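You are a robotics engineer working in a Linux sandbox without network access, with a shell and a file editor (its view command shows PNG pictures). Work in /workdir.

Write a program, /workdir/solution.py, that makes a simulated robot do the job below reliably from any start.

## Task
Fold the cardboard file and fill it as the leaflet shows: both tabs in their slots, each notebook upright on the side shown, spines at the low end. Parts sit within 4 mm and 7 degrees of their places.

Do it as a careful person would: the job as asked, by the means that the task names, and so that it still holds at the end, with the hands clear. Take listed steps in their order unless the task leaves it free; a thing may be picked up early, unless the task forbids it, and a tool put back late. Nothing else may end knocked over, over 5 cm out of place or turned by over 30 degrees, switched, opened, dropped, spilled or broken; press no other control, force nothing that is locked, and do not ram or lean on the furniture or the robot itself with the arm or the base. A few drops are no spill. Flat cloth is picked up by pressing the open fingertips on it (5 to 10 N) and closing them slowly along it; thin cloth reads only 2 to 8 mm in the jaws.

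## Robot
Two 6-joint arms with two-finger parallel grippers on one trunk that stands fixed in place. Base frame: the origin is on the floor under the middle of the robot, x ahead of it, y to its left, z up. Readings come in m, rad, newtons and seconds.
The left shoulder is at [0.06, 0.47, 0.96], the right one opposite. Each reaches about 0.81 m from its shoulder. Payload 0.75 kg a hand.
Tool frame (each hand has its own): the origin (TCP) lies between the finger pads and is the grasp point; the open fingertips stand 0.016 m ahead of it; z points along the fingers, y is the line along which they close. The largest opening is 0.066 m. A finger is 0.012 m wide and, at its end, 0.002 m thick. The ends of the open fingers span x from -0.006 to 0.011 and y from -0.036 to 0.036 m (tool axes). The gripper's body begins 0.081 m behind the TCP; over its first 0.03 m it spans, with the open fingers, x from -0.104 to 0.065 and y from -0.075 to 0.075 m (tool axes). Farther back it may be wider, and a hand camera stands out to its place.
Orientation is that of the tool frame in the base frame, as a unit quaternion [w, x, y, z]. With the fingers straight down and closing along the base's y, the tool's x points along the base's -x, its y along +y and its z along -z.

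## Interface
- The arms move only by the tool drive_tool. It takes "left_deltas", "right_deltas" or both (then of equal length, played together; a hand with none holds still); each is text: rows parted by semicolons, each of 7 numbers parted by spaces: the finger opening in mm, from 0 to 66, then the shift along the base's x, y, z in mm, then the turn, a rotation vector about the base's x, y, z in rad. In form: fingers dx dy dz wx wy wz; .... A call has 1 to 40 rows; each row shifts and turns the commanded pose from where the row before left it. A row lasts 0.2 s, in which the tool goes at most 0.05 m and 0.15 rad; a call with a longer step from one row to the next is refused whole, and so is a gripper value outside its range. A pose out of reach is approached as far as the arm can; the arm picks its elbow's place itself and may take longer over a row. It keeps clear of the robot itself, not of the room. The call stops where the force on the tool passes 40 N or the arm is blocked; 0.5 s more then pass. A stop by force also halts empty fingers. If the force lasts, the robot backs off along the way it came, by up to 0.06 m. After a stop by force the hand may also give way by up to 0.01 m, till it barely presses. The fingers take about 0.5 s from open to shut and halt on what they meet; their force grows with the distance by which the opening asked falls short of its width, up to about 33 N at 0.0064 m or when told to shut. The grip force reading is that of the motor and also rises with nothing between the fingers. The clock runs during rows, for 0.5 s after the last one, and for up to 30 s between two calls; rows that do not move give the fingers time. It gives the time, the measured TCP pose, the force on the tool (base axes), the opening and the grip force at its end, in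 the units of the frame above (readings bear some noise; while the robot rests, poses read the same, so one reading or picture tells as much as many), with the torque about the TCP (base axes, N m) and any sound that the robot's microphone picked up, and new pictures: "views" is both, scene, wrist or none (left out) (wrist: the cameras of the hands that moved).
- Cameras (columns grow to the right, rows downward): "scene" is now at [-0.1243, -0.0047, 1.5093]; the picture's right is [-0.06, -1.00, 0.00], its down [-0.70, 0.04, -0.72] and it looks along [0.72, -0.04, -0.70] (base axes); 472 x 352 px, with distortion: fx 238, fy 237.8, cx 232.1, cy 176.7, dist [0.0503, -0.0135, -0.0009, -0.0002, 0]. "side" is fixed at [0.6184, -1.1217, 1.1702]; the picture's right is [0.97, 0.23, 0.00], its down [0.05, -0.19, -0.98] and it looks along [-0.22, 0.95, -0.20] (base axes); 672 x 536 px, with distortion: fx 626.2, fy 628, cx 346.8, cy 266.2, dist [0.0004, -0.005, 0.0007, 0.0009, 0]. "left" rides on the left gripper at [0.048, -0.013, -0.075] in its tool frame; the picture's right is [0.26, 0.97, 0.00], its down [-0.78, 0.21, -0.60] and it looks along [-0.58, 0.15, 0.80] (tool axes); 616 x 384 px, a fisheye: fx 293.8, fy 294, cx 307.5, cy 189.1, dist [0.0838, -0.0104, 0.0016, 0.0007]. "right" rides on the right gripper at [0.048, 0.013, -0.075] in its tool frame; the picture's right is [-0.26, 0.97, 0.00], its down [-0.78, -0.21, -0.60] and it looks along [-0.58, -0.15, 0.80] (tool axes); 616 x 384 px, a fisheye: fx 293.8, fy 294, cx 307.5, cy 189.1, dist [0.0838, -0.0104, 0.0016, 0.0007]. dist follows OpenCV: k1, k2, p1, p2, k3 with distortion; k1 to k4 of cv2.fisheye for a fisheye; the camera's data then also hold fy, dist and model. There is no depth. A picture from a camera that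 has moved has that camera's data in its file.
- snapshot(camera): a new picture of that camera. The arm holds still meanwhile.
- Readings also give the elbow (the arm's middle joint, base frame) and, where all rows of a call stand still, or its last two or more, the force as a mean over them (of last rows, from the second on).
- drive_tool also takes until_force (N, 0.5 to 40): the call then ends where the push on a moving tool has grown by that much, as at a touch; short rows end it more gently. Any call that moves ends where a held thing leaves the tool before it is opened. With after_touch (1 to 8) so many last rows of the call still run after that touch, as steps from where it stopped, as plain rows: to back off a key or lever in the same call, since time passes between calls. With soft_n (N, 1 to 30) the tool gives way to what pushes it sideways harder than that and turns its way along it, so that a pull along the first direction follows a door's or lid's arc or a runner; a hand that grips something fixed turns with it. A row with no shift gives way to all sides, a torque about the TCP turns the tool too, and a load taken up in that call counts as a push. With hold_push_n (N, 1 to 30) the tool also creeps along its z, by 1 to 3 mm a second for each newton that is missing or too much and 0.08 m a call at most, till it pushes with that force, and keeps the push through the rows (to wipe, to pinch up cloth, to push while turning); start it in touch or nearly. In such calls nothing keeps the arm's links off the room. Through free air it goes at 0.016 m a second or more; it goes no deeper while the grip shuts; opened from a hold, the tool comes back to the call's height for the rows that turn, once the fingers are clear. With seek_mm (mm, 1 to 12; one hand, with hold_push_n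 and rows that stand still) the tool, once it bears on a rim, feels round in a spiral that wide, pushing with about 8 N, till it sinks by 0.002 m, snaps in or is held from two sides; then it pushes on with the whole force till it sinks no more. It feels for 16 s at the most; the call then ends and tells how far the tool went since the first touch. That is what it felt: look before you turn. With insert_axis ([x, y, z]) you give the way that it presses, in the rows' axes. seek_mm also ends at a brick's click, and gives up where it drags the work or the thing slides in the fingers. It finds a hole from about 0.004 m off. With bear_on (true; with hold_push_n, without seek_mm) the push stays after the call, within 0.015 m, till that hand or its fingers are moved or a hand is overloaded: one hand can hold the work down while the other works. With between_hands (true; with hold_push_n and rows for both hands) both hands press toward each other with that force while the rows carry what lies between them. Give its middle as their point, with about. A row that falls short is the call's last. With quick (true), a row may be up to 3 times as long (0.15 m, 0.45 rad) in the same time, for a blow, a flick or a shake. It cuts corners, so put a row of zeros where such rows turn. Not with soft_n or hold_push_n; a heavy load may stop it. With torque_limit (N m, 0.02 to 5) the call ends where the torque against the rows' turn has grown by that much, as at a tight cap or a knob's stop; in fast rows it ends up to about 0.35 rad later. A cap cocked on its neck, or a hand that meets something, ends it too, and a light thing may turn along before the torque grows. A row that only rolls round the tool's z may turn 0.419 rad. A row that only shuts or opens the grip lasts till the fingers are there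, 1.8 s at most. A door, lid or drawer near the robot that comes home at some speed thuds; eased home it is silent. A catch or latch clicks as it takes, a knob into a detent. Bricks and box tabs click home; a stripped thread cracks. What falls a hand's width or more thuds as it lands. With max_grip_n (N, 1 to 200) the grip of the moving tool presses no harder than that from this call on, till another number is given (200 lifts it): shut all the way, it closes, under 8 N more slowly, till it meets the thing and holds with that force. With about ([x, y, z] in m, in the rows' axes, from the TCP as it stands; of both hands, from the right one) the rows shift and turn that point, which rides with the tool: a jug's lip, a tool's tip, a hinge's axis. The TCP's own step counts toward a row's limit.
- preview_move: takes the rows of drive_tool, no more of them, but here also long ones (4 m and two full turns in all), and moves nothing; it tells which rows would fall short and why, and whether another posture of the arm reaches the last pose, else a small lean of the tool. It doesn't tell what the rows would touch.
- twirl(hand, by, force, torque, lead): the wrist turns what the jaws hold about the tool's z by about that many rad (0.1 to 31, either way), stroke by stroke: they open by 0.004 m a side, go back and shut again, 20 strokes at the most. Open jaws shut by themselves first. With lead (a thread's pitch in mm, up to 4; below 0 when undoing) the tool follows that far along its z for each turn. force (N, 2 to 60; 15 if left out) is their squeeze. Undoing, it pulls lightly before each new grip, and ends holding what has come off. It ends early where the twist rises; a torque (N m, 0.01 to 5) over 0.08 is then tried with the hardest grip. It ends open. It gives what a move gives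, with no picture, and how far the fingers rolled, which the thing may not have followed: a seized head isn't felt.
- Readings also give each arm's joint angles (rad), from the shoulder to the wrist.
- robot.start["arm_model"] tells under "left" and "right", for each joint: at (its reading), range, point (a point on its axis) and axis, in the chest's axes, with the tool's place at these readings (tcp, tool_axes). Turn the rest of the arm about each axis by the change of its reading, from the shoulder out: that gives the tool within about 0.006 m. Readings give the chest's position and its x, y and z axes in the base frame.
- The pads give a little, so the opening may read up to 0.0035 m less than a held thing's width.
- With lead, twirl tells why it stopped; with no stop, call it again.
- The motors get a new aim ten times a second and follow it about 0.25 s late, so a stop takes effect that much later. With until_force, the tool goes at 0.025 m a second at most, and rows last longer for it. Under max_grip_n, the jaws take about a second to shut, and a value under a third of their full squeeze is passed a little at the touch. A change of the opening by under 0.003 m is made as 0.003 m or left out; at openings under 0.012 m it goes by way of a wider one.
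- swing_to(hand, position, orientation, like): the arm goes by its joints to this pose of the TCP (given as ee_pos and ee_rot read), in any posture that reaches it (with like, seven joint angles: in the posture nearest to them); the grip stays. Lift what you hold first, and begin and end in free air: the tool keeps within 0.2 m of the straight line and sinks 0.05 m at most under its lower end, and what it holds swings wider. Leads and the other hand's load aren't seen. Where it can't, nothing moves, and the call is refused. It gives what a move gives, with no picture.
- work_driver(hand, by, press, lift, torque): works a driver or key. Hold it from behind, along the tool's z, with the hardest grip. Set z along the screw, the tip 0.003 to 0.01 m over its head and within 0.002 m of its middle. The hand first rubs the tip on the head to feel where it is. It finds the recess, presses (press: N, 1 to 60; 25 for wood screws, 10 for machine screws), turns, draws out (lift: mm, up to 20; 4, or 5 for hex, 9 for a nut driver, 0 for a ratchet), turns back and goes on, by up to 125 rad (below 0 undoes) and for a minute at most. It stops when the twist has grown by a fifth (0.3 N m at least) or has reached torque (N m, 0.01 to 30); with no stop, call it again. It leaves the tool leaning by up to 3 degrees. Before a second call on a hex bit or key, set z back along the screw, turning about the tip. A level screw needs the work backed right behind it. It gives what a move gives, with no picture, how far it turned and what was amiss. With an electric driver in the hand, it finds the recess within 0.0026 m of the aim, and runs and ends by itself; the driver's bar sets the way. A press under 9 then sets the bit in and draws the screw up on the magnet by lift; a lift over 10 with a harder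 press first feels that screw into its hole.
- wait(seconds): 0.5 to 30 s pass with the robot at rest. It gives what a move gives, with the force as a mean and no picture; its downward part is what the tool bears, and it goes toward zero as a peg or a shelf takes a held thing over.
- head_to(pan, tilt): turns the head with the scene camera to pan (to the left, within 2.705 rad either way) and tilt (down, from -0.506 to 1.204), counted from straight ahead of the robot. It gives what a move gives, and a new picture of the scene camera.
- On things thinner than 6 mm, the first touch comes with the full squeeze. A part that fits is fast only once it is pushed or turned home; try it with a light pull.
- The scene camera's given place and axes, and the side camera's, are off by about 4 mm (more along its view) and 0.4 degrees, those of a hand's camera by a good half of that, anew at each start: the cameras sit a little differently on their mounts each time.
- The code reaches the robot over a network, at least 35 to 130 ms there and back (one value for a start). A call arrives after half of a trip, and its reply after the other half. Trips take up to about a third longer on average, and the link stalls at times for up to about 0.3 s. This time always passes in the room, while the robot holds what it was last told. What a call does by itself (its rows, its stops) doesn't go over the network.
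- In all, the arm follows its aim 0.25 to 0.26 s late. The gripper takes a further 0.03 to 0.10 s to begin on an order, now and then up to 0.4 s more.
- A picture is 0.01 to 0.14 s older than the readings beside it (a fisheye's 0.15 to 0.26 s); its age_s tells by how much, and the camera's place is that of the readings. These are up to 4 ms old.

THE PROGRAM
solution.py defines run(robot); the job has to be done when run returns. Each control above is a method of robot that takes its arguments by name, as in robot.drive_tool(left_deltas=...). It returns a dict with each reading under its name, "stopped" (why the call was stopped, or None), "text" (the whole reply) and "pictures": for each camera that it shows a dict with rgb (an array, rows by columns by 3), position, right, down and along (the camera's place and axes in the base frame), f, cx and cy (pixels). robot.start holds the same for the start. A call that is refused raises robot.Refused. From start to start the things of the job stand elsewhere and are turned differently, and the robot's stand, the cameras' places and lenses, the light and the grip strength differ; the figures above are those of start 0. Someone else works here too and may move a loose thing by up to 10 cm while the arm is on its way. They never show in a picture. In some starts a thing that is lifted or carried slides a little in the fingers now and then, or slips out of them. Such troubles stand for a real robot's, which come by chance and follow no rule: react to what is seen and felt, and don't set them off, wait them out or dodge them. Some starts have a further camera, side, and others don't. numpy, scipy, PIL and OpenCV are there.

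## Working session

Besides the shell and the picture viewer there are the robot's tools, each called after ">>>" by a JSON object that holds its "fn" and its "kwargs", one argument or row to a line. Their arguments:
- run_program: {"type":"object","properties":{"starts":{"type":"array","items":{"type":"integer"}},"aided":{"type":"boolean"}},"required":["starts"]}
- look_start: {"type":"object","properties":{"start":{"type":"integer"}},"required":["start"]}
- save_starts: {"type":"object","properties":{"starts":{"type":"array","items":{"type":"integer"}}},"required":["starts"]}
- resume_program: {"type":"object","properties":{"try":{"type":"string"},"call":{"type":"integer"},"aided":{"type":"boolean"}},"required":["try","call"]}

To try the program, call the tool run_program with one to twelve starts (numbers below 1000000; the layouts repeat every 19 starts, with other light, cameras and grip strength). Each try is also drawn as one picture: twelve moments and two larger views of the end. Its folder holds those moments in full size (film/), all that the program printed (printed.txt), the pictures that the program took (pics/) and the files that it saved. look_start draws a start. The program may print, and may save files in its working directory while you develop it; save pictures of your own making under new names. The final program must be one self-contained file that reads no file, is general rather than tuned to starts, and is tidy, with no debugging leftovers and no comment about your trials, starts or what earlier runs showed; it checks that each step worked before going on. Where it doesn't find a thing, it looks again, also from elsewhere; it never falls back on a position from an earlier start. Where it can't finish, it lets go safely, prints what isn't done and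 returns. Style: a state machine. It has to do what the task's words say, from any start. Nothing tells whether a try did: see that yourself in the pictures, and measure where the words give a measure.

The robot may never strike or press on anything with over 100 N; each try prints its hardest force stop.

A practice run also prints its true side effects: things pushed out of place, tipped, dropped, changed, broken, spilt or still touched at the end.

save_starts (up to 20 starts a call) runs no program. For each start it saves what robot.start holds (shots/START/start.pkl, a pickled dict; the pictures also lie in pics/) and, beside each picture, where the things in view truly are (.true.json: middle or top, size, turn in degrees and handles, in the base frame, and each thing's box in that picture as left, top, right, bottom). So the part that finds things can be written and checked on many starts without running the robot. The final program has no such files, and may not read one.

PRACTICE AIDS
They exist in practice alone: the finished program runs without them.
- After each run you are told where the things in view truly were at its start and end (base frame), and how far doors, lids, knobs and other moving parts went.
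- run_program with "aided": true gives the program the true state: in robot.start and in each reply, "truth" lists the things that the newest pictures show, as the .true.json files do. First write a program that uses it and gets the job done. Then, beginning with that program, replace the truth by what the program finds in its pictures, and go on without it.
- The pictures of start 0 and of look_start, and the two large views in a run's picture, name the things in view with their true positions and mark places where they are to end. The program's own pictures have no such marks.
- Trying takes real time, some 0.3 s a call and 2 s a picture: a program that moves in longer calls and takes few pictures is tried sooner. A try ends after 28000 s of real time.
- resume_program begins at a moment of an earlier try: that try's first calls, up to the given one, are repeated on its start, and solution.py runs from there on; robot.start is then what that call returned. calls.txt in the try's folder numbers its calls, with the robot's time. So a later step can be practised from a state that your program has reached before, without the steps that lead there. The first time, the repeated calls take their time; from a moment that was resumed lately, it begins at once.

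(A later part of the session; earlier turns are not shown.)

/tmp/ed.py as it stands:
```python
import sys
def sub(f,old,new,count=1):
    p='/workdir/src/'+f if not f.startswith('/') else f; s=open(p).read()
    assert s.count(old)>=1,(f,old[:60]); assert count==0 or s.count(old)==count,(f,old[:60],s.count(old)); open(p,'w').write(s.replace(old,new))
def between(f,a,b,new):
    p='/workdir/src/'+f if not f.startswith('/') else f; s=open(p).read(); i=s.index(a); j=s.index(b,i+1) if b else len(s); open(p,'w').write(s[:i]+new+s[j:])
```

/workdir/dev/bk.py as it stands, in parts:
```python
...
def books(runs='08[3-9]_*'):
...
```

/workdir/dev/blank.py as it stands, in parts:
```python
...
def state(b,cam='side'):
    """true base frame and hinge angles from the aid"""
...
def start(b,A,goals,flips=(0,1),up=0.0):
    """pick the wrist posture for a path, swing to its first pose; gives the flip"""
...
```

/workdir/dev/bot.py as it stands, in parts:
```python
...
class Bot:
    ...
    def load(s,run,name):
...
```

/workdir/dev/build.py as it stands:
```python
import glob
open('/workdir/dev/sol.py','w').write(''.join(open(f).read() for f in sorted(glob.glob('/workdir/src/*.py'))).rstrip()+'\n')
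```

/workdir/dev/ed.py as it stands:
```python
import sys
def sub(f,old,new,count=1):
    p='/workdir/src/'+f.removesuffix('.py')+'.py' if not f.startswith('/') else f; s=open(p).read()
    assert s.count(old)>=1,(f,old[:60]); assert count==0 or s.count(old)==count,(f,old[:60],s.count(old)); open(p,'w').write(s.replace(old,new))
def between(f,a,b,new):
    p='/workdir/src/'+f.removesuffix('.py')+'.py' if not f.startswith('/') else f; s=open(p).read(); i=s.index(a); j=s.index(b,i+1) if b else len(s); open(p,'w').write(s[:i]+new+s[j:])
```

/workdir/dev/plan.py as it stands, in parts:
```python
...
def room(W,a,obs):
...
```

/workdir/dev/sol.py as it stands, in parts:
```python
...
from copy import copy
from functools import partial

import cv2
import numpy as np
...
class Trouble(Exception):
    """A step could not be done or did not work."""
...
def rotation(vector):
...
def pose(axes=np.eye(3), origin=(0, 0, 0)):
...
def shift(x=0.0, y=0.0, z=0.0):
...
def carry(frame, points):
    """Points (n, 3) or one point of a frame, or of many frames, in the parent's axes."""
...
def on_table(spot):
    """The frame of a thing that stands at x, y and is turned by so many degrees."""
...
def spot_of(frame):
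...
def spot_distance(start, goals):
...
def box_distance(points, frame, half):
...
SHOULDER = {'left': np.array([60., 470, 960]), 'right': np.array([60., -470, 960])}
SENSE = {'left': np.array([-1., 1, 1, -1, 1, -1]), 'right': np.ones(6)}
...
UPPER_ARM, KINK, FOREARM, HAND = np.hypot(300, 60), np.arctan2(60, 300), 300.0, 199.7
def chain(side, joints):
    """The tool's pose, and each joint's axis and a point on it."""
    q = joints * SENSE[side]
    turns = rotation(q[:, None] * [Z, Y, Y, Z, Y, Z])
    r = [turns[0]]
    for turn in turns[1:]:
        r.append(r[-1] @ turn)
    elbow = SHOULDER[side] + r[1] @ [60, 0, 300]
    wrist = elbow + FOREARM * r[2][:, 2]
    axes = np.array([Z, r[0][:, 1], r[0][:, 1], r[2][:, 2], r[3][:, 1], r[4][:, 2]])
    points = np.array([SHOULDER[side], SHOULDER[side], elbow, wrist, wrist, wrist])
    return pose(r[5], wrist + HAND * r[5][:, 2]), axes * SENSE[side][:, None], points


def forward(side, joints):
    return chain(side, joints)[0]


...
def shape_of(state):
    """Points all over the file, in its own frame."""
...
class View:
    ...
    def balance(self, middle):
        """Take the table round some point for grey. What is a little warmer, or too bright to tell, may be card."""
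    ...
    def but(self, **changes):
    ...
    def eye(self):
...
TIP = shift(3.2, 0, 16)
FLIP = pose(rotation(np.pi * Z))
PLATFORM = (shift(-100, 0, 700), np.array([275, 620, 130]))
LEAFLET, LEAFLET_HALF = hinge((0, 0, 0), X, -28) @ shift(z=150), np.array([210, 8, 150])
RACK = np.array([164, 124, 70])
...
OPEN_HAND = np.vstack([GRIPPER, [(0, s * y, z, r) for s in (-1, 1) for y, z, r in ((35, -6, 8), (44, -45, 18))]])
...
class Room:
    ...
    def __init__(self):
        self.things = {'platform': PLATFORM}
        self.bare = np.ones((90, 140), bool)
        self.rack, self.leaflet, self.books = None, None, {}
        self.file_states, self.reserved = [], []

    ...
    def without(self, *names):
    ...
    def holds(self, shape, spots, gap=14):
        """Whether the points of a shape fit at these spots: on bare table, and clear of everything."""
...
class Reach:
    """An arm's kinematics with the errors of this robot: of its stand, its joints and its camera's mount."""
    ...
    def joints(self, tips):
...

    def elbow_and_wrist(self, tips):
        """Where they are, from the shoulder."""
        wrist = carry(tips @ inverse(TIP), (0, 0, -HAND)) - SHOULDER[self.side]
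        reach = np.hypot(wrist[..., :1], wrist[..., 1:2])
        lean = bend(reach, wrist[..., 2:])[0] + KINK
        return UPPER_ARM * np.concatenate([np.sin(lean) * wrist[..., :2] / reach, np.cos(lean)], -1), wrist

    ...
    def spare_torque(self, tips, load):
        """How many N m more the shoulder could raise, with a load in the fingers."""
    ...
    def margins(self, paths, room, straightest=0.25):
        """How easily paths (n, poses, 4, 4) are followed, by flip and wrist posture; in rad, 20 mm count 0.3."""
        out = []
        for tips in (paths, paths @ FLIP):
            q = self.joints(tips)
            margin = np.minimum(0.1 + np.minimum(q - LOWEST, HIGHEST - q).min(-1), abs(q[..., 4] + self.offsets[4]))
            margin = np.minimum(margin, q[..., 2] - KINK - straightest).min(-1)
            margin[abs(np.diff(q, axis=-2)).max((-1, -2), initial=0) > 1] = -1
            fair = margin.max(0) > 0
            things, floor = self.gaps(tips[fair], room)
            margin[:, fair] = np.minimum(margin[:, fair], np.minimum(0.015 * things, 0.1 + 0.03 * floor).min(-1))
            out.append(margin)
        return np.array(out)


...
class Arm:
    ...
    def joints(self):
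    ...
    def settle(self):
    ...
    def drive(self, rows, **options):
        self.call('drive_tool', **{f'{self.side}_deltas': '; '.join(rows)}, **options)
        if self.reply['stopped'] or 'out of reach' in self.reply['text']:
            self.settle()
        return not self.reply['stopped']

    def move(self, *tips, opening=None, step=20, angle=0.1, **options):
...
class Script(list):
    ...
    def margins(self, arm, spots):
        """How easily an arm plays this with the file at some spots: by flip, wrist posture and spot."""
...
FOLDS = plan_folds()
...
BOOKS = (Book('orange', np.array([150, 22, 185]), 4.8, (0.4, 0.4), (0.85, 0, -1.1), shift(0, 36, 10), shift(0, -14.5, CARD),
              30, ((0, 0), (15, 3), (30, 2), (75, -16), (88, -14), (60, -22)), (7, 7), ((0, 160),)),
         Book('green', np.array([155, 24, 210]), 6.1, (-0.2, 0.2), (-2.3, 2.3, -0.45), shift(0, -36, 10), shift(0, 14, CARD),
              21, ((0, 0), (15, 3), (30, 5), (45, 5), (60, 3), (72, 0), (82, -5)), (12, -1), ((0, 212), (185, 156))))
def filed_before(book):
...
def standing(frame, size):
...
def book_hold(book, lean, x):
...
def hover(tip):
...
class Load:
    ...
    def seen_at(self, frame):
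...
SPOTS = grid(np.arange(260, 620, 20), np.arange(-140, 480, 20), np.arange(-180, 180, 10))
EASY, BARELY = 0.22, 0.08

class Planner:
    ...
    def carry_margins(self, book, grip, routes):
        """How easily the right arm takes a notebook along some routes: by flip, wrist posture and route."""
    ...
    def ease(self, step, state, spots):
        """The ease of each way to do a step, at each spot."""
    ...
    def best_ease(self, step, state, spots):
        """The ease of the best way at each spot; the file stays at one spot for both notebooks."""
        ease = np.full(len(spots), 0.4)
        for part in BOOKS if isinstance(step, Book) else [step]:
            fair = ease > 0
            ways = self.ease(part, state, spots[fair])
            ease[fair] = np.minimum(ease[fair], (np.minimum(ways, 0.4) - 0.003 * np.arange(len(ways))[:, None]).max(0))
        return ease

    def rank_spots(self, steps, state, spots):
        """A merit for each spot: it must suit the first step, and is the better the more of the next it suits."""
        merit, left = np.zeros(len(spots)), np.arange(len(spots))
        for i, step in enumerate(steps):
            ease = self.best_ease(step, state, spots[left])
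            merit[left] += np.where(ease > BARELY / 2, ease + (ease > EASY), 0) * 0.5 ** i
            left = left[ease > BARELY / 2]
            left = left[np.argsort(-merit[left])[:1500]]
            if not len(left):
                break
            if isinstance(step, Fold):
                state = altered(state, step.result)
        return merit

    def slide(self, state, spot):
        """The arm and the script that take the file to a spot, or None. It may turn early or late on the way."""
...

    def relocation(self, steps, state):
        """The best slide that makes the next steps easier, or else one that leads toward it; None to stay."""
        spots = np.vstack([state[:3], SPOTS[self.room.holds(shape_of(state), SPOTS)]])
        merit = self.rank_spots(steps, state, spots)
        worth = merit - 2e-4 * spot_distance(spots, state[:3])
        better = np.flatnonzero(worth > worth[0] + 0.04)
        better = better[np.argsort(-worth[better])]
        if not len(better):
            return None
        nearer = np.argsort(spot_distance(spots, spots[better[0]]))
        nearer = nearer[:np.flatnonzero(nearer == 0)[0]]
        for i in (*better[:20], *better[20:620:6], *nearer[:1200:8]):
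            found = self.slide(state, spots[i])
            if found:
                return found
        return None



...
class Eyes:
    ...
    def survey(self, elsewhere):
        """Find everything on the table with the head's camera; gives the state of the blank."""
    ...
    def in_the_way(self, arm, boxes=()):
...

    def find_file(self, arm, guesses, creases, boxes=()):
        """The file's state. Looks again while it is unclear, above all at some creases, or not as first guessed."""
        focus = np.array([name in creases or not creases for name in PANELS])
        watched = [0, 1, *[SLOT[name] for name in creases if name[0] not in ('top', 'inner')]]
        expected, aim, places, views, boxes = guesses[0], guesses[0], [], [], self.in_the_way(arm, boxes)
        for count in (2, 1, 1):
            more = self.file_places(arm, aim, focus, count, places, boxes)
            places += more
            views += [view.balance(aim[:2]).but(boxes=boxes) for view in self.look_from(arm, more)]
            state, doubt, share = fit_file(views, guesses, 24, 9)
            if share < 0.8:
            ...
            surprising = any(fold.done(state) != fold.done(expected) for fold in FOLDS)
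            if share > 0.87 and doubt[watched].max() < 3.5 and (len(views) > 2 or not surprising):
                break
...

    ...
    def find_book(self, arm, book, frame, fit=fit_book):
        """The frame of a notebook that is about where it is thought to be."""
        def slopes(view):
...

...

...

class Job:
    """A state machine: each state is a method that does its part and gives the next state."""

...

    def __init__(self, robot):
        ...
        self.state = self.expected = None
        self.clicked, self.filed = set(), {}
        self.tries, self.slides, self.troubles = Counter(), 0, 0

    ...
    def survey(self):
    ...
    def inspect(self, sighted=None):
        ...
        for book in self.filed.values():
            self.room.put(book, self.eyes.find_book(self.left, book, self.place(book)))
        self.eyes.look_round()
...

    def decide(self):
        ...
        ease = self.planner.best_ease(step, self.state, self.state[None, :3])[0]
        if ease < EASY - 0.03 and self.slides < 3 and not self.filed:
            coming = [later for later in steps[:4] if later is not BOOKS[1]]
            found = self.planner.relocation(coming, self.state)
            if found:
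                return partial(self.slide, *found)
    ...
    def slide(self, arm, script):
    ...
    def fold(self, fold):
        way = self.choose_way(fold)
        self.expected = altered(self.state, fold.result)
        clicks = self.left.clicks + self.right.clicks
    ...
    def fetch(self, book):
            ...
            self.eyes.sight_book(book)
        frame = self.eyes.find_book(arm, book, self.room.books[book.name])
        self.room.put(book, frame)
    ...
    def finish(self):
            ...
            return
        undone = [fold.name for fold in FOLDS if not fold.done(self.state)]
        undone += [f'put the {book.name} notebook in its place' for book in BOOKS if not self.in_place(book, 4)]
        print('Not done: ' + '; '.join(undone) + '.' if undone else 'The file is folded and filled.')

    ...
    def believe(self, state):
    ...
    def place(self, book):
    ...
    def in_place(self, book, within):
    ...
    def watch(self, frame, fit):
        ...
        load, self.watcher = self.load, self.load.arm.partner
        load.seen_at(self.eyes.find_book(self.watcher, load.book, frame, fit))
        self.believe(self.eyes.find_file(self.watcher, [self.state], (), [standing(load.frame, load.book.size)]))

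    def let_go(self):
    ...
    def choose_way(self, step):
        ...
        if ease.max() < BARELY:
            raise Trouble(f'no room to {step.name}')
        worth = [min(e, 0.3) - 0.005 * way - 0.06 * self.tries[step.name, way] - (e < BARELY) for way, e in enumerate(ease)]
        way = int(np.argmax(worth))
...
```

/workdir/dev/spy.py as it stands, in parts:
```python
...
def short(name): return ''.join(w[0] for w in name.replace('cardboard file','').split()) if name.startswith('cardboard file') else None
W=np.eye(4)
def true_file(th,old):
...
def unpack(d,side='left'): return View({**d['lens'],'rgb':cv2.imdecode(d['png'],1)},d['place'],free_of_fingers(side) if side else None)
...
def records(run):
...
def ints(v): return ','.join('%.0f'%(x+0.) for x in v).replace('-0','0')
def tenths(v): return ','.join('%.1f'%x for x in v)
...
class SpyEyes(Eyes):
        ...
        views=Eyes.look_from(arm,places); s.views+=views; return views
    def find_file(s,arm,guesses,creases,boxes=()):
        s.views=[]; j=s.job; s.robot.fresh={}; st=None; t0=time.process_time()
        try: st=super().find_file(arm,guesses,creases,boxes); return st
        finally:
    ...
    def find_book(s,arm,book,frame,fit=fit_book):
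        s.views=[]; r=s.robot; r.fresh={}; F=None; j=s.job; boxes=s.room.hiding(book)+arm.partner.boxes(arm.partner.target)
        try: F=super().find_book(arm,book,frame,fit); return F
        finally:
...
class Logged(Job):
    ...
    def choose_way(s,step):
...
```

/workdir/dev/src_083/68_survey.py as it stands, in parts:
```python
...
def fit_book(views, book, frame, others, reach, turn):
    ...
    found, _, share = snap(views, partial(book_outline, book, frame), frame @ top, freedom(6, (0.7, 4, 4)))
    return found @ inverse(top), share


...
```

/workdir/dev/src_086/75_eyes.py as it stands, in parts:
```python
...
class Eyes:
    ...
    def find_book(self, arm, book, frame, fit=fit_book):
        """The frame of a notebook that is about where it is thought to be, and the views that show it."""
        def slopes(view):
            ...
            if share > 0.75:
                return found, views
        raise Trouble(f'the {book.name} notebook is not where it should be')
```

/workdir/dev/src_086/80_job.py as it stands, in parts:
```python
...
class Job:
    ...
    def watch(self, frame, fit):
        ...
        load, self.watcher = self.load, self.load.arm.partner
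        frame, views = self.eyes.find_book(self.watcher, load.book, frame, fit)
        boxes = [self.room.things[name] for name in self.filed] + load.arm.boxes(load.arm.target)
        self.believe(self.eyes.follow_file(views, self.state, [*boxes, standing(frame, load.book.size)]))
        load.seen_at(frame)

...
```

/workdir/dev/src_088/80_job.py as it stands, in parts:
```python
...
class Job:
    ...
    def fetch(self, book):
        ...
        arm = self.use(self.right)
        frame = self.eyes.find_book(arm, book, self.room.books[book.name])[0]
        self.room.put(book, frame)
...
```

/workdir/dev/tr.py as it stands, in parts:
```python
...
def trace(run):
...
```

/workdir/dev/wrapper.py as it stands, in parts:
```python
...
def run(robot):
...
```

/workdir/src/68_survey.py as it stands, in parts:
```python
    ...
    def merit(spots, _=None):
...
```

```bash
cd /workdir; cat dev/c2.py | head -24; cat dev/pl4.py; cut -c1-110 runs/091_start247/out.txt | grep -E "slide|stand" | tail -6; cat src/57_cal.py
```

```text
"""how many viewpoints are left for the watcher, at the moments of watching"""
from tr import *
import types
def setup(run):
    st=pickle.load(open('/workdir/runs/'+run.replace('_','_start')+'/start.pkl','rb')); r=types.SimpleNamespace(start=st); return Job(r)
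for run in sys.argv[1:]:
    j=setup(run); last={}; done=set()
    for d in trace(run):
        if d['side']=='left' and d['control']=='swing_to' and 'right' in last and last['right']['fn'][-1]=='move' and last['right']['width']>18 and d['doing'][:5] in('orang','green') and d['doing'] not in done:
            done.add(d['doing']); R=last['right']; book=BOOKS[d['doing'][0]=='g']; grip,gate=eval(d['doing'].split(':')[1].rsplit('(',1)[0])[:2]
            j.right.reach=Reach('right',R['errors']); j.left.reach=Reach('left',d['errors']); j.right.goal=R['goal']; j.left.goal=PARKED; j.believe(d['state']); hold=book_hold(book,*grip)
            if (R['target'][:3,0]@(j.place(book)@hold)[:3,0])<0: hold=hold@FLIP
            j.room.reserved=[]; j.room.things={'platform':PLATFORM}
            if book.name=='green': j.room.put(BOOKS[0],j.place(BOOKS[0]))
            for f in j.place(book)@way_in(book,gate): j.room.reserved+=[standing(f,book.size),*j.right.boxes(f@hold)]
            out=[]; t0=time.time()
            for things,dist,steep in ((carry(j.place(book)@way_in(book,gate)[0],outline_of(book.size)),(400,560),.45),(carry(j.place(book),outline_of(book.size)),(270,400),.45),(carry(on_table(j.state[:3]),shape_of(j.state)),(280,400),.55)):
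                try:
                    V=viewpoints(j.left,j.room,things,dist,j.eyes.chance,60,steep); E=np.array([carry(inverse(on_table(j.state[:3])),j.left.camera(q)[:3,3]) for q in V]); az=np.degrees(np.arctan2(E[:,1],E[:,0])); el=np.degrees(np.arctan2(E[:,2]-60,np.hypot(E[:,0],E[:,1])))
                    out.append('%d az %s el %s'%(len(V),ints(np.percentile(az,[5,50,95])),ints(np.percentile(el,[5,50,100]))))
                except Trouble: out.append('NONE')
            print(run,d['doing'][:26],ints(j.state[:3]),' | '.join(out),'%.1fs'%(time.time()-t0))
        last[d['side']]=d
from pl3 import *
def two(s):
    st,room,P=setup(s); t=time.time()
    for f in FOLDS: st=altered(st,f.result)
    spots=SPOTS[room.holds(shape_of(st),SPOTS)]; txt='%d rack %s n %d'%(s,spot_of(room.things['rack'][0]).round(),len(spots)); spots=spots[::7]
    for b in BOOKS:
        e=P.ease(b,st,spots); k,j=np.unravel_index(e.argmax(),e.shape); txt+=' | %s best %.2f %s at %s, >0.2: %d'%(b.name,e.max(),P.ways_to_load(b)[k],spots[j],(e.max(0)>.2).sum())
    return txt+' %.0fs'%(time.time()-t)
if __name__=='__main__':
    for r in Pool(2).imap(two,list(map(int,sys.argv[1:])) or range(19)): print(r,flush=True)
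 311 slide l 420,180,-20          @421,179,-20 F 60/16/63 S 64/15/0 L 1/0/0 T 0/0/0 
 404 slide l 440,80,-120          @440,80,-121 F 55/63/63 S 58/62/60 L 0/0/1 T 32/1/1 
 548 slide l 420,100,160          @423,100,160 F 57/87/63 S 57/87/60 L 88/84/95 T 44/84/2 
 623 stand first side:0(0.58)     @425,101,159 F 91/89/89 S 54/89/89 L 90/84/95 T 90/95/85 
 643 stand second side:2(0.39)    @425,103,159 F 91/89/89 S 91/89/89 L 90/84/95 T 90/95/85 
 663 slide l 380,60,110           @379,60,110 F 91/89/89 S 91/89/89 L 90/84/95 T 90/95/85 v4 

# ------------------------------------------- choosing views, and calibration

# The outline of an open finger as the hand's camera sees it, in the tool frame.
FINGER = np.array([(11.32, 45.51, -4), (8.36, 33.11, 16), (-1.85, 33.03, 16), (-10.19, 35.26, -8)])


def viewpoints(arm, room, things, distances, chance, count, steep=0.72):
    """Joint angles from which the hand's camera looks down on some points, the hand well clear of them."""
    n = 6000
    axes = (rotation(chance.uniform(-0.9, 0.9, (n, 3)) * (1, 1, 0)) @ rotation(np.pi * Y)
            @ rotation(chance.uniform(-np.pi, np.pi, (n, 1)) * Z))
    rays = axes @ arm.mount[:3, :3] @ unit((0, -0.2, 1))
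    tips = pose(axes, things.mean(0) - rays * chance.uniform(*distances, (n, 1)) - axes @ arm.mount[:3, 3]) @ TIP
    tips = tips[(rays[:, 2] < -steep) & (arm.reach.gaps(tips, room)[1] > 90)]
    balls = carry(tips, np.vstack([GRIPPER[:, :3], np.zeros(3)]))
    tips = tips[np.linalg.norm(balls[:, :, None] - things, axis=-1).min((1, 2)) > 90]
    tips = tips[arm.reach.link_gaps(tips, things) > 130]
    margins = arm.reach.margins(tips[:, None], room)[0]
    joints = arm.reach.joints(tips)[margins.argmax(0), np.arange(len(tips))]
    joints = joints[margins.max(0) > 0.3][:3 * count]
    if room.reserved:
        joints = joints[[arm.gaps([PARKED, there])[0].min() > 35 for there in joints]]
    return joints[:count]


def most_telling(candidates, slopes, count, start, had=(), effort=1.5):
    """A short tour of the candidates whose measurements add most to those had; slopes are per usual error."""
    if not len(candidates):
        raise Trouble('there is no place to look from')
    told = np.array([each_one.T @ each_one for each_one in map(slopes, [*candidates, *had])])
    told, known = told[:len(candidates)], np.eye(told.shape[-1]) + told[len(candidates):].sum(0)
    chosen, tour = [], [start]
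    for _ in range(min(count, len(candidates))):
        far = abs(candidates[:, None] - [start, *candidates[chosen]]).max(-1).min(1)
        gain = np.linalg.slogdet(known + told)[1] - effort * far
        gain[chosen] = -np.inf
        chosen.append(gain.argmax())
        known = known + told[chosen[-1]]
    while chosen:
        tour.append(candidates[chosen.pop(abs(candidates[chosen] - tour[-1]).max(1).argmin())])
    return tour[1:]


def finger_outline(eye):
    lines = [(a, b, a - corners.mean(0)) for corners in (FINGER, FINGER * (1, -1, 1)) for a, b in zip(corners, corners[1:])]
    return straight_edges(lines, HERE, eye, 2.5)


def place_camera(view, outline, moved, spread):
    """Where a camera is, by a known outline that seems about so moved; and the weights of that. None if it fails."""
    place = inverse(moved) @ view.place
    seems, slopes, share = snap([view.but(place=place)], outline, place, spread, (14, 10, 7, 5, 4, 3, 3))
    if share < 0.6:
        return None
    doubt = np.linalg.inv(slopes.T @ slopes / 3 + 1e-9 * np.eye(6)) + np.diag(freedom(0.3, 0.06)) ** 2
    return place @ inverse(seems) @ place, np.linalg.cholesky(np.linalg.inv(doubt)).T


def error_slopes(place_with, errors):
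    """How a camera twists for the usual amount of each of the arm's errors."""
    back_here = inverse(place_with(errors))
    return 100 * np.array([untwist(back_here @ place_with(errors + step)) for step in np.diag(Reach.SPREAD / 100)]).T


def fit_errors(sights):
    """The arm's errors from sights (place as a function of them, place seen, weights), and each sight's misfit."""
    usual = np.zeros(len(Reach.SPREAD))
    for _ in range(4):
        errors = usual * Reach.SPREAD
        slopes = np.vstack([weights @ error_slopes(place_with, errors) for place_with, _, weights in sights])
        misses = np.array([weights @ untwist(inverse(place_with(errors)) @ seen) for place_with, seen, weights in sights])
        usual += np.linalg.solve(slopes.T @ slopes + np.eye(len(usual)), slopes.T @ misses.ravel() - usual)
    return usual * Reach.SPREAD, np.linalg.norm(misses, axis=1)


def calibrate(arm, room, state, chance, count, distances):
    """Find an arm's errors by looking at the flat blank from many sides, and at its own fingers."""
    def slopes(joints):
        view = arm.lens.but(place=arm.camera(joints))
        edge = blank(view.eye)
        shown = view.shows(view.project(edge.points))
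        per_error = error_slopes(partial(arm.camera, joints), arm.reach.errors)
        return view.slopes(edge, view.place)[shown] @ per_error * max(0, shown.mean() - 0.35)

    def sight(view, joints):
        view = view.but(place=arm.camera(joints))
        moved = on_table(match_outline([view], blank, state[:3], 48, 9)[0]) @ inverse(middle)
        return partial(arm.camera, joints), place_camera(view, blank, moved, freedom(30, 5))

    arm.reach, blank, middle = Reach(arm.side), partial(contour, state), on_table(state[:3])
    candidates = viewpoints(arm, room, carry(middle, shape_of(state)), distances, chance, 150)
    shots = []
    for joints in most_telling(candidates, slopes, count, arm.goal, effort=0):
        arm.travel(joints)
        shots.append((arm.look().balance(state[:2]), arm.joints))
    own = arm.lens.seeing(-np.mean([view.light for view, _ in shots], 0)).but(usable=np.ones_like(arm.lens.usable))
    shifts = pose(origin=grid(*[np.arange(-8, 9)] * 3))
    moved = shifts[own.evidence(finger_outline(own.eye), shifts, 1).sum(1).argmax()]
    fingers = lambda errors: arm.mount @ twist(errors[12:]), place_camera(own, finger_outline, moved, freedom(6, 0.1))
    for _ in range(2):
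        sights = [(place_with, *seen) for place_with, seen in (fingers, *[sight(*shot) for shot in shots]) if seen]
        while sights:
            errors, misfits = fit_errors(sights)
            if misfits.max() < 5:
                arm.reach = Reach(arm.side, errors)
                break
            del sights[misfits.argmax()]
    if len(sights) < max(5, count - 2):
        raise Trouble(f'the views of the {arm.side} hand do not agree')
```

```bash
cd /workdir; cat dev/pl3.py; cat > dev/pj.py <<'EOF'
from tr import *
import types
def job_at(run,n):
    path='/workdir/runs/'+run.replace('_','_start'); j=Job(types.SimpleNamespace(start=pickle.load(open(path+'/start.pkl','rb'))))
    views=[]
    for k,d in records(path):
        if k!='scene': break
        views.append(unpack(d['view'],None).balance(np.array([450,150])))
    j.eyes.scene=lambda *a: views.pop(0); j.eyes.survey(False)
    for d in trace(run):
        if d['n']>n: break
        arm=getattr(j,d['side']); arm.reach=Reach(d['side'],d['errors']); j.believe(d['state'])
    j.left.goal=j.right.goal=PARKED
    return j
if __name__=='__main__':
    j=job_at('092_247',660); P=j.planner; st=j.state; print(st,j.room.rack,j.room.leaflet)
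    spots=np.vstack([st[:3],SPOTS[j.room.holds(shape_of(st),SPOTS)]]); t=time.time(); m=P.rank_spots([BOOKS[0]],st,spots); print(len(spots),time.time()-t,(m>0).sum(),np.sort(m)[::-1][[0,5,20,100]]*100)
    for i in np.argsort(-m)[:200:10]: print(spots[i],'%.2f'%m[i],P.slide(st,spots[i]) is not None,end='; ')
EOF
python3 dev/pj.py
```

```text
from ds import *
from multiprocessing import Pool
class A:
    def __init__(s,h,room): s.side=h; s.reach=Reach(h); s.room=room
R={int(r[2][0].split('_')[1])%19:r[2] for r in pickle.load(open('/workdir/dev/S.pkl','rb'))}
def setup(s):
    k,st,room=R[s]; room.reserved=[]; room.file_states=[]; room.things['wall']=(room.things['leaflet'][0]@inverse(LEAFLET)@shift(y=250),np.array([500,50,900]))
    P=Planner(room,A('left',room),A('right',room)); P.left.partner,P.right.partner=P.right,P.left; return st,room,P
def one(s):
    st,room,P=setup(s); txt='%d %s:'%(s,st[:3].round().astype(int)); t=time.time(); steps=FOLDS+list(BOOKS)
    for i,f in enumerate(steps):
        for hop in range(3):
            if P.best_ease(f,st,st[None,:3])[0]>EASY-0.03 or f is BOOKS[1]: break
            r=P.relocation([x for x in steps[i:i+4] if x is not BOOKS[1]],st)
            if r is None: break
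            st=st.copy(); st[:3]=spot_of(on_table(st[:3])@r[1].carried[-1]); txt+=' %d>%s%s'%(i,r[0].side[0],st[:3].round().astype(int))
        e=P.ease(f,st,st[None,:3])[:,0]; k=(np.minimum(e,.3)-.005*np.arange(len(e))).argmax()
        if e[k]<0.17 or isinstance(f,Book): txt+=' %d:%s(%.2f)'%(i,P.ways_to_load(f)[k] if isinstance(f,Book) else k,e[k])
        if isinstance(f,Fold): st=altered(st,f.result)
        else: room.put(f,on_table(st[:3])@f.place)
    return ' '.join(txt.split()).replace(', ',',').replace('[ ','[')+' %.0fs'%(time.time()-t)
if __name__=='__main__':
    for r in Pool(2).imap(one,list(map(int,sys.argv[1:])) or range(19)): print(r,flush=True)
[379.  123.2 -62.8  91.   89.5  89.5  90.7  89.5  89.5  90.   89.   90.   90.   89.   90. ] [ 668.  -190.    74.2] [572.  303.6 -47.3]
10645 8.52009391784668 673 [8.2 8.2 8.2 8.2]
[400. -40. 130.] 0.08 False; [400. -80. 130.] 0.08 False; [400. -60. 130.] 0.08 False; [400. -20. 120.] 0.08 False; [380. -80. 130.] 0.08 False; [380.  40. 110.] 0.08 True; [380.  20.  90.] 0.08 True; [400.  60. 100.] 0.08 True; [ 420. -100.  120.] 0.08 False; [420.  80.  70.] 0.08 True; [420.  60.  80.] 0.08 True; [420. -60.  80.] 0.08 False; [400.  40.  80.] 0.08 True; [420. -20.  80.] 0.08 False; [420. -40.  70.] 0.08 False; [380. -40. 120.] 0.08 False; [320.  80.  90.] 0.08 True; [340.  60.  80.] 0.08 True; [340.  40.  90.] 0.08 True; [320. 100. 110.] 0.08 True; 
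```

```bash
cd /workdir; cat > dev/pk.py <<'EOF'
from pj import *
def show(j):
  P=j.planner; R=j.right.reach; print('rack',j.room.rack,'errors',tenths(R.errors[:3]),tenths(100*R.errors[5:12]))
  for book in BOOKS:
    for grip in book.grips:
        outs=j.room.books[book.name]@WAYS_OUT; hold=book_hold(book,*grip); room=j.room.without(*[o.name for o in (*filed_before(book),book)])
        tips=np.concatenate([outs[:,:1]@hover(hold),outs@hold],1); strong=0.5*R.spare_torque(tips[:,4:],book.weight).min(1); m=R.margins(tips,room,0.05).max((0,1)); q=R.joints(tips[0])
        own=box_distance(carry(hold@np.array([HERE,FLIP]),BODY[:,:3]),*standing(HERE,book.size))-BODY[:,3]
        print(book.name,grip,'strong',ints(100*strong),'reach',ints(100*m),'own',ints(100*(0.35+0.03*own.min(1))),'elbow',ints(100*(q[0,:2,2]-KINK)),'all',ints(100*P.carry_margins(book,grip,outs).max((0,1))))
show(job_at('092_247',660))
EOF
python3 dev/pk.py; grep -E "^   |orange|green" runs/091_start247/out.txt | cut -c1-140 | head -8; python3 - <<'EOF'
import json,glob
for s in range(19):
    f=glob.glob('/workdir/shots/%d/**/*scene*.true.json'%s,recursive=True)
    if f:
        T=json.load(open(f[0])); T=T if isinstance(T,list) else T.get('things',T)
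        print(s,[ (t['name'][:3],[round(1000*x) for x in t['centre'][:2]],t['yaw']) for t in T if 'notebook' in t['name']],end=' | ' if s%2==0 else '\n')
EOF
```

```text
rack [ 668.  -190.    74.2] errors -14.2,11.3,-1.7 -0.3,-0.0,-0.2,-0.1,-0.8,-3.9,3.0
orange (0, 0) strong -73,-39,-14,14,182 reach -5,-5,-5,-5,-5 own 161,161 elbow 0,0 all -73,-39,-14,-5,-5
orange (15, 3) strong -56,-24,8,32,177 reach -5,-5,-5,-5,-5 own 116,151 elbow 0,0 all -56,-24,-5,-5,-5
orange (30, 2) strong -37,1,32,62,167 reach -5,-5,-5,-5,-5 own 60,126 elbow 0,20 all -37,-5,-5,-5,-5
orange (75, -16) strong 17,46,66,81,118 reach 31,31,31,31,27 own 99,104 elbow 113,101 all 17,31,31,31,27
orange (88, -14) strong 13,41,60,75,110 reach 33,33,33,33,20 own 73,84 elbow 117,101 all 13,33,33,33,20
orange (60, -22) strong 16,47,68,85,129 reach 25,25,25,25,25 own 108,107 elbow 100,94 all 16,25,25,25,25
green (0, 0) strong -166,-133,-108,-86,66 reach -5,-5,-5,-5,-5 own 188,188 elbow 0,0 all -166,-133,-108,-86,-5
green (15, 3) strong -150,-119,-95,-75,56 reach -5,-5,-5,-5,-5 own 143,172 elbow 0,0 all -150,-119,-95,-75,-5
green (30, 5) strong -136,-106,-84,-65,46 reach -5,-5,-5,-5,-5 own 83,127 elbow 0,0 all -136,-106,-84,-65,-5
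green (45, 5) strong -123,-95,-73,-53,39 reach -5,-5,-5,-5,-5 own 32,120 elbow 0,0 all -123,-95,-73,-53,-5
green (60, 3) strong -113,-83,-59,-44,31 reach -5,-5,-5,-5,-5 own 39,66 elbow 0,0 all -113,-83,-59,-44,-5
green (72, 0) strong -107,-75,-54,-35,22 reach -5,-5,-5,-5,-5 own 46,54 elbow 38,0 all -107,-75,-54,-35,-5
green (82, -5) strong -101,-70,-50,-35,14 reach -5,12,12,12,12 own 50,71 elbow 56,28 all -101,-70,-50,-35,12
   orange r2 true tilt 0.0 err 1.9,1.1,-0.3 yaw -0.5 seen -0.0,0.0  
   orange held2 true @0.5,6.2,157.5 yaw 1.0 tilt 0.0 err 1.0,0.8,0.3 yaw -0.4 seen -0.4,0.6  
   orange held2 true @-2.7,3.1,145.5 yaw -0.0 tilt 1.0 err 1.0,0.7,0.6 yaw 0.3 seen 0.1,0.1  (file err -0.6,-1.2,0.5 v4)
   orange l2 true @-0.9,-0.7,-0.5 yaw -1.0 tilt 0.0 err 0.0,0.2,-0.4 yaw 0.0 seen -0.0,0.0  (file err -0.6,-0.0,0.0)
 759 orange:(75, -16),(0, 160),1(0.26) @379,60,110 F 91/89/89 S 91/89/89 L 90/84/95 T 90/95/85 (file err -0.5,0.7,-0.5) (file err 0.4,-1.3,-
   orange l2 true @-0.9,-0.7,-0.5 yaw -1.0 tilt 0.0 err 0.1,0.3,-0.5 yaw -0.1 seen -0.0,-0.0  
   green r2 true tilt 0.0 err 1.2,1.2,-1.3 yaw 0.1 seen -0.0,-0.1  
   green held2 true @3.6,9.5,211.0 yaw -1.0 tilt 1.0 err 0.2,0.3,-1.0 yaw -0.1 seen -0.7,-0.4  REFUSED swing_to it found no way there; nothi
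0 [('ora', [638, -188], 75.0), ('gre', [708, -207], 75.0)] | 1 [('ora', [678, -124], 15.0), ('gre', [696, -194], 15.0)]
2 [('ora', [467, -107], 20.0), ('gre', [492, -174], 20.0)] | 3 [('ora', [361, -110], 34.0), ('gre', [401, -169], 34.0), ('not', [381, -140], -56.0)]
4 [('ora', [380, -111], -25.0), ('gre', [349, -176], -25.0), ('not', [364, -143], -115.0)] | 5 [('ora', [377, -295], -5.0), ('gre', [371, -367], -5.0), ('not', [374, -331], -95.0)]
6 [('ora', [391, -88], -34.0), ('gre', [350, -148], -34.0), ('not', [370, -118], -124.0)] | 7 [('ora', [413, -97], -30.0), ('gre', [377, -159], -30.0), ('not', [395, -128], -120.0)]
8 [('ora', [618, -105], 55.0), ('gre', [676, -147], 55.0)] | 9 [('ora', [610, -61], 23.0), ('gre', [638, -128], 23.0)]
10 [('ora', [425, -144], 24.0), ('gre', [454, -209], 24.0)] | 11 [('ora', [428, -84], -30.0), ('gre', [393, -146], -30.0)]
12 [('ora', [339, -138], 1.0), ('gre', [340, -210], 1.0), ('not', [339, -174], -89.0)] | 13 [('ora', [687, -124], 24.0), ('gre', [716, -190], 24.0), ('not', [701, -157], -66.0)]
14 [('ora', [625, -119], 39.0), ('gre', [670, -175], 39.0)] | 15 [('ora', [398, -95], 6.0), ('gre', [405, -166], 6.0)]
16 [('ora', [581, -50], 62.0), ('gre', [645, -84], 62.0)] | 17 [('ora', [462, -75], -27.0), ('gre', [429, -139], -27.0)]
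18 [('ora', [367, -151], 11.0), ('gre', [381, -221], 11.0), ('not', [374, -186], -79.0)] | 
```

```bash
cd /workdir; cp -r src dev/src_093; cat > dev/edit.py <<'EOF'
from ed import *
between('20_kin','    q = joints * SENSE[side]\n','def forward(','''    turns = rotation((joints * SENSE[side])[..., None] * [Z, Y, Y, Z, Y, Z])
    r = list(accumulate(np.moveaxis(turns, -3, 0), np.matmul))
    elbow = SHOULDER[side] + r[1] @ [60, 0, 300]
    wrist = elbow + FOREARM * r[2][..., 2]
    axes = np.stack([link[..., axis] for link, axis in zip(r, (2, 1, 1, 2, 1, 2))], -2)
    points = np.stack(np.broadcast_arrays(SHOULDER[side], SHOULDER[side], elbow, wrist, wrist, wrist), -2)
    return pose(r[5], wrist + HAND * r[5][..., 2]), axes * SENSE[side][:, None], points


''')
sub('10_base','from functools import partial\n','from functools import partial\nfrom itertools import accumulate\n')
sub('50_room','''PLATFORM = (shift(-100, 0, 700), np.array([275, 620, 130]))
''','''TRUNK = {'platform': (shift(-100, 0, 700), np.array([275, 620, 130])), 'mast': (shift(-90, 0, 1200), np.array([100, 60, 400]))}
''')
sub('50_room',"self.things = {'platform': PLATFORM}","self.things = dict(TRUNK)")
sub('50_room','''    def elbow_and_wrist(''','''    def trunk_gaps(self, joints):
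        """How near the open hand comes to the trunk as the robot itself reckons it, which keeps it away."""
        balls = carry(forward(self.side, joints) @ TIP, OPEN_HAND[:, :3])
        return np.min([box_distance(balls, *box) - OPEN_HAND[:, 3] for box in TRUNK.values()], (0, -1)) - 6

    def elbow_and_wrist(''')
sub('50_room','''            out.append(margin)
''','''            near = np.flatnonzero(fair)[(things.min(-1) < 60) & (things.min(-1) > 0) & (tips[fair, :, 0, 3].min(-1) < 470)]
            if len(near):
                margin[:, near] = np.minimum(margin[:, near], 0.015 * self.trunk_gaps(q[:, near]).min(-1))
            out.append(margin)
''')
sub('55_arm','''        if self.reply['stopped'] or 'out of reach' in self.reply['text']:
            self.settle()
        return not self.reply['stopped']
''','''        stopped, short = self.reply['stopped'], 'out of reach' in self.reply['text']
        arrived = not stopped and not (short and np.linalg.norm((self.tip - self.target)[:3, 3]) > 12)
        if stopped or short:
            self.settle()
        return arrived
''')
sub('70_plan','EASY, BARELY = 0.22, 0.08','EASY, FAIR, BARELY = 0.22, 0.08, 0.02')
sub('70_plan','(np.minimum(ways, 0.4) - 0.003 * np.arange(len(ways))[:, None]).max(0))','(np.minimum(ways, 0.4) * (1 - 0.009 * np.arange(len(ways)))[:, None]).max(0))')
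sub('70_plan','''            merit[left] += np.where(ease > BARELY / 2, ease + (ease > EASY), 0) * 0.5 ** i
            left = left[ease > BARELY / 2]
''','''            merit[left] += np.where(ease > BARELY, 0.3 + ease + np.minimum(3 * ease, 0.3) + (ease > EASY), 0) * 0.5 ** i
            left = left[ease > BARELY]
''')
sub('70_plan','def relocation(self, steps, state):','def relocation(self, steps, state, shunned):')
sub('70_plan','''        worth = merit - 2e-4 * spot_distance(spots, state[:3])
''','''        for spot in shunned:
            merit[spot_distance(spots, spot) < 70] *= 0.3
        worth = merit - 2e-4 * spot_distance(spots, state[:3])
''')
sub('80_job','''        if ease < EASY - 0.03 and self.slides < 3 and not self.filed:
            coming = [later for later in steps[:4] if later is not BOOKS[1]]
            found = self.planner.relocation(coming, self.state)
''','''        failures = [spot for name, spot in self.folded_at if name == step.name]
        stuck = sum(spot_distance(self.state[:3], spot) < 40 for spot in failures) > 1
        if (ease < EASY - 0.03 or stuck) and self.slides < 3 and not self.filed:
            coming = [later for later in steps[:4] if later is not BOOKS[1]]
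            found = self.planner.relocation(coming, self.state, failures if stuck else [])
''')
sub('80_job','''        way = self.choose_way(fold)
''','''        self.folded_at.append((fold.name, self.state[:3]))
        way = self.choose_way(fold)
''')
sub('80_job','self.clicked, self.filed = set(), {}','self.clicked, self.filed, self.folded_at = set(), {}, []')
sub('80_job',"""            raise Trouble(f'no room to {step.name}')""","""            raise Trouble(f'no room to {errand(step)}')""")
sub('80_job','- (e < BARELY) for way','- 0.2 * (e < FAIR) - (e < BARELY) for way')
sub('80_job','''        undone = [fold.name for fold in FOLDS if not fold.done(self.state)]
        undone += [f'put the {book.name} notebook in its place' for book in BOOKS if not self.in_place(book, 4)]
        print('Not done: ' + '; '.join(undone) + '.' if''','''        undone = [fold for fold in FOLDS if not fold.done(self.state)] + [book for book in BOOKS if not self.in_place(book, 4)]
        print('Not done: ' + '; '.join(map(errand, undone)) + '.' if''')
sub('80_job','''class Job:''','''def errand(step):
    return step.name if isinstance(step, Fold) else f'put the {step.name} notebook in its place'


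class Job:''')
# the pictures of the notebook also serve for the file
sub('75_eyes','''    def find_file(self, arm, guesses, creases, boxes=()):''','''    def find_file(self, arm, guesses, creases, boxes=(), earlier=()):''')
sub('75_eyes','''        expected, aim, places, views, boxes = guesses[0], guesses[0], [], [], self.in_the_way(arm, boxes)
''','''        expected, aim, places, boxes = guesses[0], guesses[0], [], self.in_the_way(arm, boxes)
        views = [view.balance(aim[:2]).but(boxes=boxes) for view in earlier]
''')
sub('75_eyes','(len(views) > 2 or not surprising)','(len(places) > 2 or not surprising)')
sub('75_eyes','"""The frame of a notebook that is about where it is thought to be."""','"""The frame of a notebook that is about where it is thought to be, and the views that show it."""')
sub('75_eyes','                return found\n','                return found, views\n')
sub('80_job','self.eyes.find_book(self.left, book, self.place(book)))','self.eyes.find_book(self.left, book, self.place(book))[0])')
sub('80_job','frame = self.eyes.find_book(arm, book, self.room.books[book.name])','frame = self.eyes.find_book(arm, book, self.room.books[book.name])[0]')
sub('80_job','''        load.seen_at(self.eyes.find_book(self.watcher, load.book, frame, fit))
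        self.believe(self.eyes.find_file(self.watcher, [self.state], (), [standing(load.frame, load.book.size)]))
''','''        frame, views = self.eyes.find_book(self.watcher, load.book, frame, fit)
        load.seen_at(frame)
        self.believe(self.eyes.find_file(self.watcher, [self.state], (), [standing(frame, load.book.size)], views[-2:]))
''')
sub('/workdir/dev/spy.py','def find_file(s,arm,guesses,creases,boxes=()):','def find_file(s,arm,guesses,creases,boxes=(),earlier=()):')
sub('/workdir/dev/spy.py','super().find_file(arm,guesses,creases,boxes); return st','super().find_file(arm,guesses,creases,boxes,earlier); return st')
sub('/workdir/dev/spy.py','try: F=super().find_book(arm,book,frame,fit); return F','try: F,V=super().find_book(arm,book,frame,fit); return F,V')
sub('/workdir/dev/spy.py','W=np.eye(4)','W=np.eye(4); PLATFORM=TRUNK["platform"]')
EOF
python3 dev/edit.py && python3 dev/build.py; grep -n "PLATFORM\|platform" src/*.py | cut -c1-120; sed -n 93,140p src/68_survey.py
```

```text
src/50_room.py:6:TRUNK = {'platform': (shift(-100, 0, 700), np.array([275, 620, 130])), 'mast': (shift(-90, 0, 1200), np
src/68_survey.py:125:        at_platform = view.eye + (points - view.eye) * (view.eye[2] - TABLE - 90) / (view.eye[2] - 
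src/68_survey.py:126:        shown = view.shows(pixels) & (box_distance(at_platform, *PLATFORM) > 10)

def find_blank(views):
    """The state of the flat blank."""
    flat = np.r_[450, 150, np.zeros(13)]
    spot = match_outline(views[:1], partial(contour, flat), flat[:3], 400, 180)[0]
    spot = refine(views, np.r_[spot, flat[3:]], RIGID, (3, 2))[0][:3]
    if borne_out(views, np.r_[spot, flat[3:]]) < 0.7:
        raise Trouble('the flat blank is not in sight')
    return np.r_[spot, flat[3:]]


def sight_leaflet(views, spot, reach, turn):
    """Where the middle of the leaflet's lower edge is, and the share of its outline that the pictures bear out."""
    def outline(spot, eye):
        corners = np.array([(-1, 0, -1), (1, 0, -1), (1, 0, 1), (-1, 0, 1)]) * LEAFLET_HALF
        lines = [(a, b, a + b) for a, b in zip(corners, np.roll(corners, 1, 0))]
        return straight_edges(lines, on_table(spot) @ LEAFLET, eye, 8)

    views = [view.seeing(2 * view.light - 1.5 * view.warmth) for view in views]
    spot = match_outline(views, partial(outline, spot), spot, reach, turn)[0]
    frame, _, share = snap(views, partial(outline, spot), on_table(spot), freedom((15, 15, 0.1), (0.1, 0.1, 4)), (3, 2))
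    return spot_of(frame), share


def map_table(room, views, state):
    """Note where the table is, and put a box round each cloth or bin that lies on it."""
    cells = Room.CORNER + Room.CELL * grid(*map(range, room.bare.shape))
    points = np.insert(cells, 2, TABLE, 1)
    blank = card_distance(state, points).min(1)
    grey, cold = blank < 25, False
    for view in views:
        pixels = view.project(points)
        at_platform = view.eye + (points - view.eye) * (view.eye[2] - TABLE - 90) / (view.eye[2] - TABLE)
        shown = view.shows(pixels) & (box_distance(at_platform, *PLATFORM) > 10)
        light = view.read(view.light, pixels)
        redness, yellowness = view.read(view.redness, pixels), view.read(view.yellowness, pixels)
        dark = np.median(light[blank < 1]) - 1.1
        grey |= shown & (abs(redness) < 0.07) & (abs(yellowness) < 0.1) & (light > dark)
        cold |= shown & (redness < -0.2) & (yellowness < 0.12)
    parts, _ = label(binary_opening(grey.reshape(room.bare.shape), iterations=2))
    table = cv2.convexHull(np.argwhere(parts == parts.flat[blank.argmin()])[:, ::-1])
    room.bare = binary_dilation(cv2.fillConvexPoly(np.zeros(parts.shape, np.uint8), table, 1), iterations=2)
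    parts, count = label(binary_opening(cold.reshape(room.bare.shape) & room.bare, iterations=2))
    for i in range(count):
        middle, size, angle = cv2.minAreaRect(cells[parts.ravel() == i + 1])
        room.things['clutter', i] = on_table((*middle, angle)), np.r_[np.array(size) / 2 + 60, 60]
```

```bash
cd /workdir; cat > dev/edit.py <<'EOF'
from ed import *
sub('68_survey','*PLATFORM)',"*TRUNK['platform'])")
sub('/workdir/dev/pl3.py','if x is not BOOKS[1]],st)','if x is not BOOKS[1]],st,[])')
sub('/workdir/dev/pl3.py','room.reserved=[];','room.reserved=[]; room.things.update(TRUNK);')
EOF
python3 dev/edit.py && python3 dev/build.py; cat > dev/pk.py <<'EOF'
from pj import *
def nxt(run,n,fail=()):
    j=job_at(run,n); j.folded_at=[(f,j.state[:3]) for f in fail]; t=time.time(); a=j.decide(); step=[f for f in FOLDS+list(BOOKS) if isinstance(f,Book) or not f.done(j.state)][0]
    print(run,n,step.name,ints(100*j.planner.ease(step,j.state,j.state[None,:3])[:,0]),a.func.__name__,ints(spot_of(on_table(j.state[:3])@a.args[1].carried[-1])) if len(a.args)>1 else '','%.0fs'%(time.time()-t))
nxt('092_247',660); nxt('092_244',411); nxt('092_244',57); nxt('092_250',735,['stand the first side']*2)
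EOF
python3 dev/pk.py; timeout 500 python3 dev/pl3.py 16 0
```

```text
092_247 660 orange 0,0,0,-158,-160,-154 slide 440,60,60 12s
092_244 411 fold the first low ear -23,-18,-9,-36 slide 440,160,-20 3s
092_244 57 lift the first low ear -14,-14,-14 slide 400,180,-80 2s
092_250 735 stand the first side 56,-10,15,-26,9,30,-26,-2,-26,-20 slide 360,140,150 8s
16 [365 266 -38]: 0>l[380 180 -80] 3>l[400 120 -70] 4>l[440 140 -80] 7>l[340 180 -80] 11>l[320 360 -90] 12>l[420 300 -40] 15>l[400 40 -110] 21>l[380 0 120] 22:((75,-16),(0,160),np.int64(0))(0.31) 23:((60,3),(0,212),np.int64(2))(0.30) 58s
0 [371 168 -71]: 1>l[420 140 -60] 5>l[440 120 -10] 10>l[360 360 -90] 13>l[400 280 -40] 16>l[360 100 -90] 22>l[300 40 140] 22:((60,-22),(0,160),np.int64(1))(0.20) 23:((82,-5),(0,212),np.int64(4))(0.15) 79s
```

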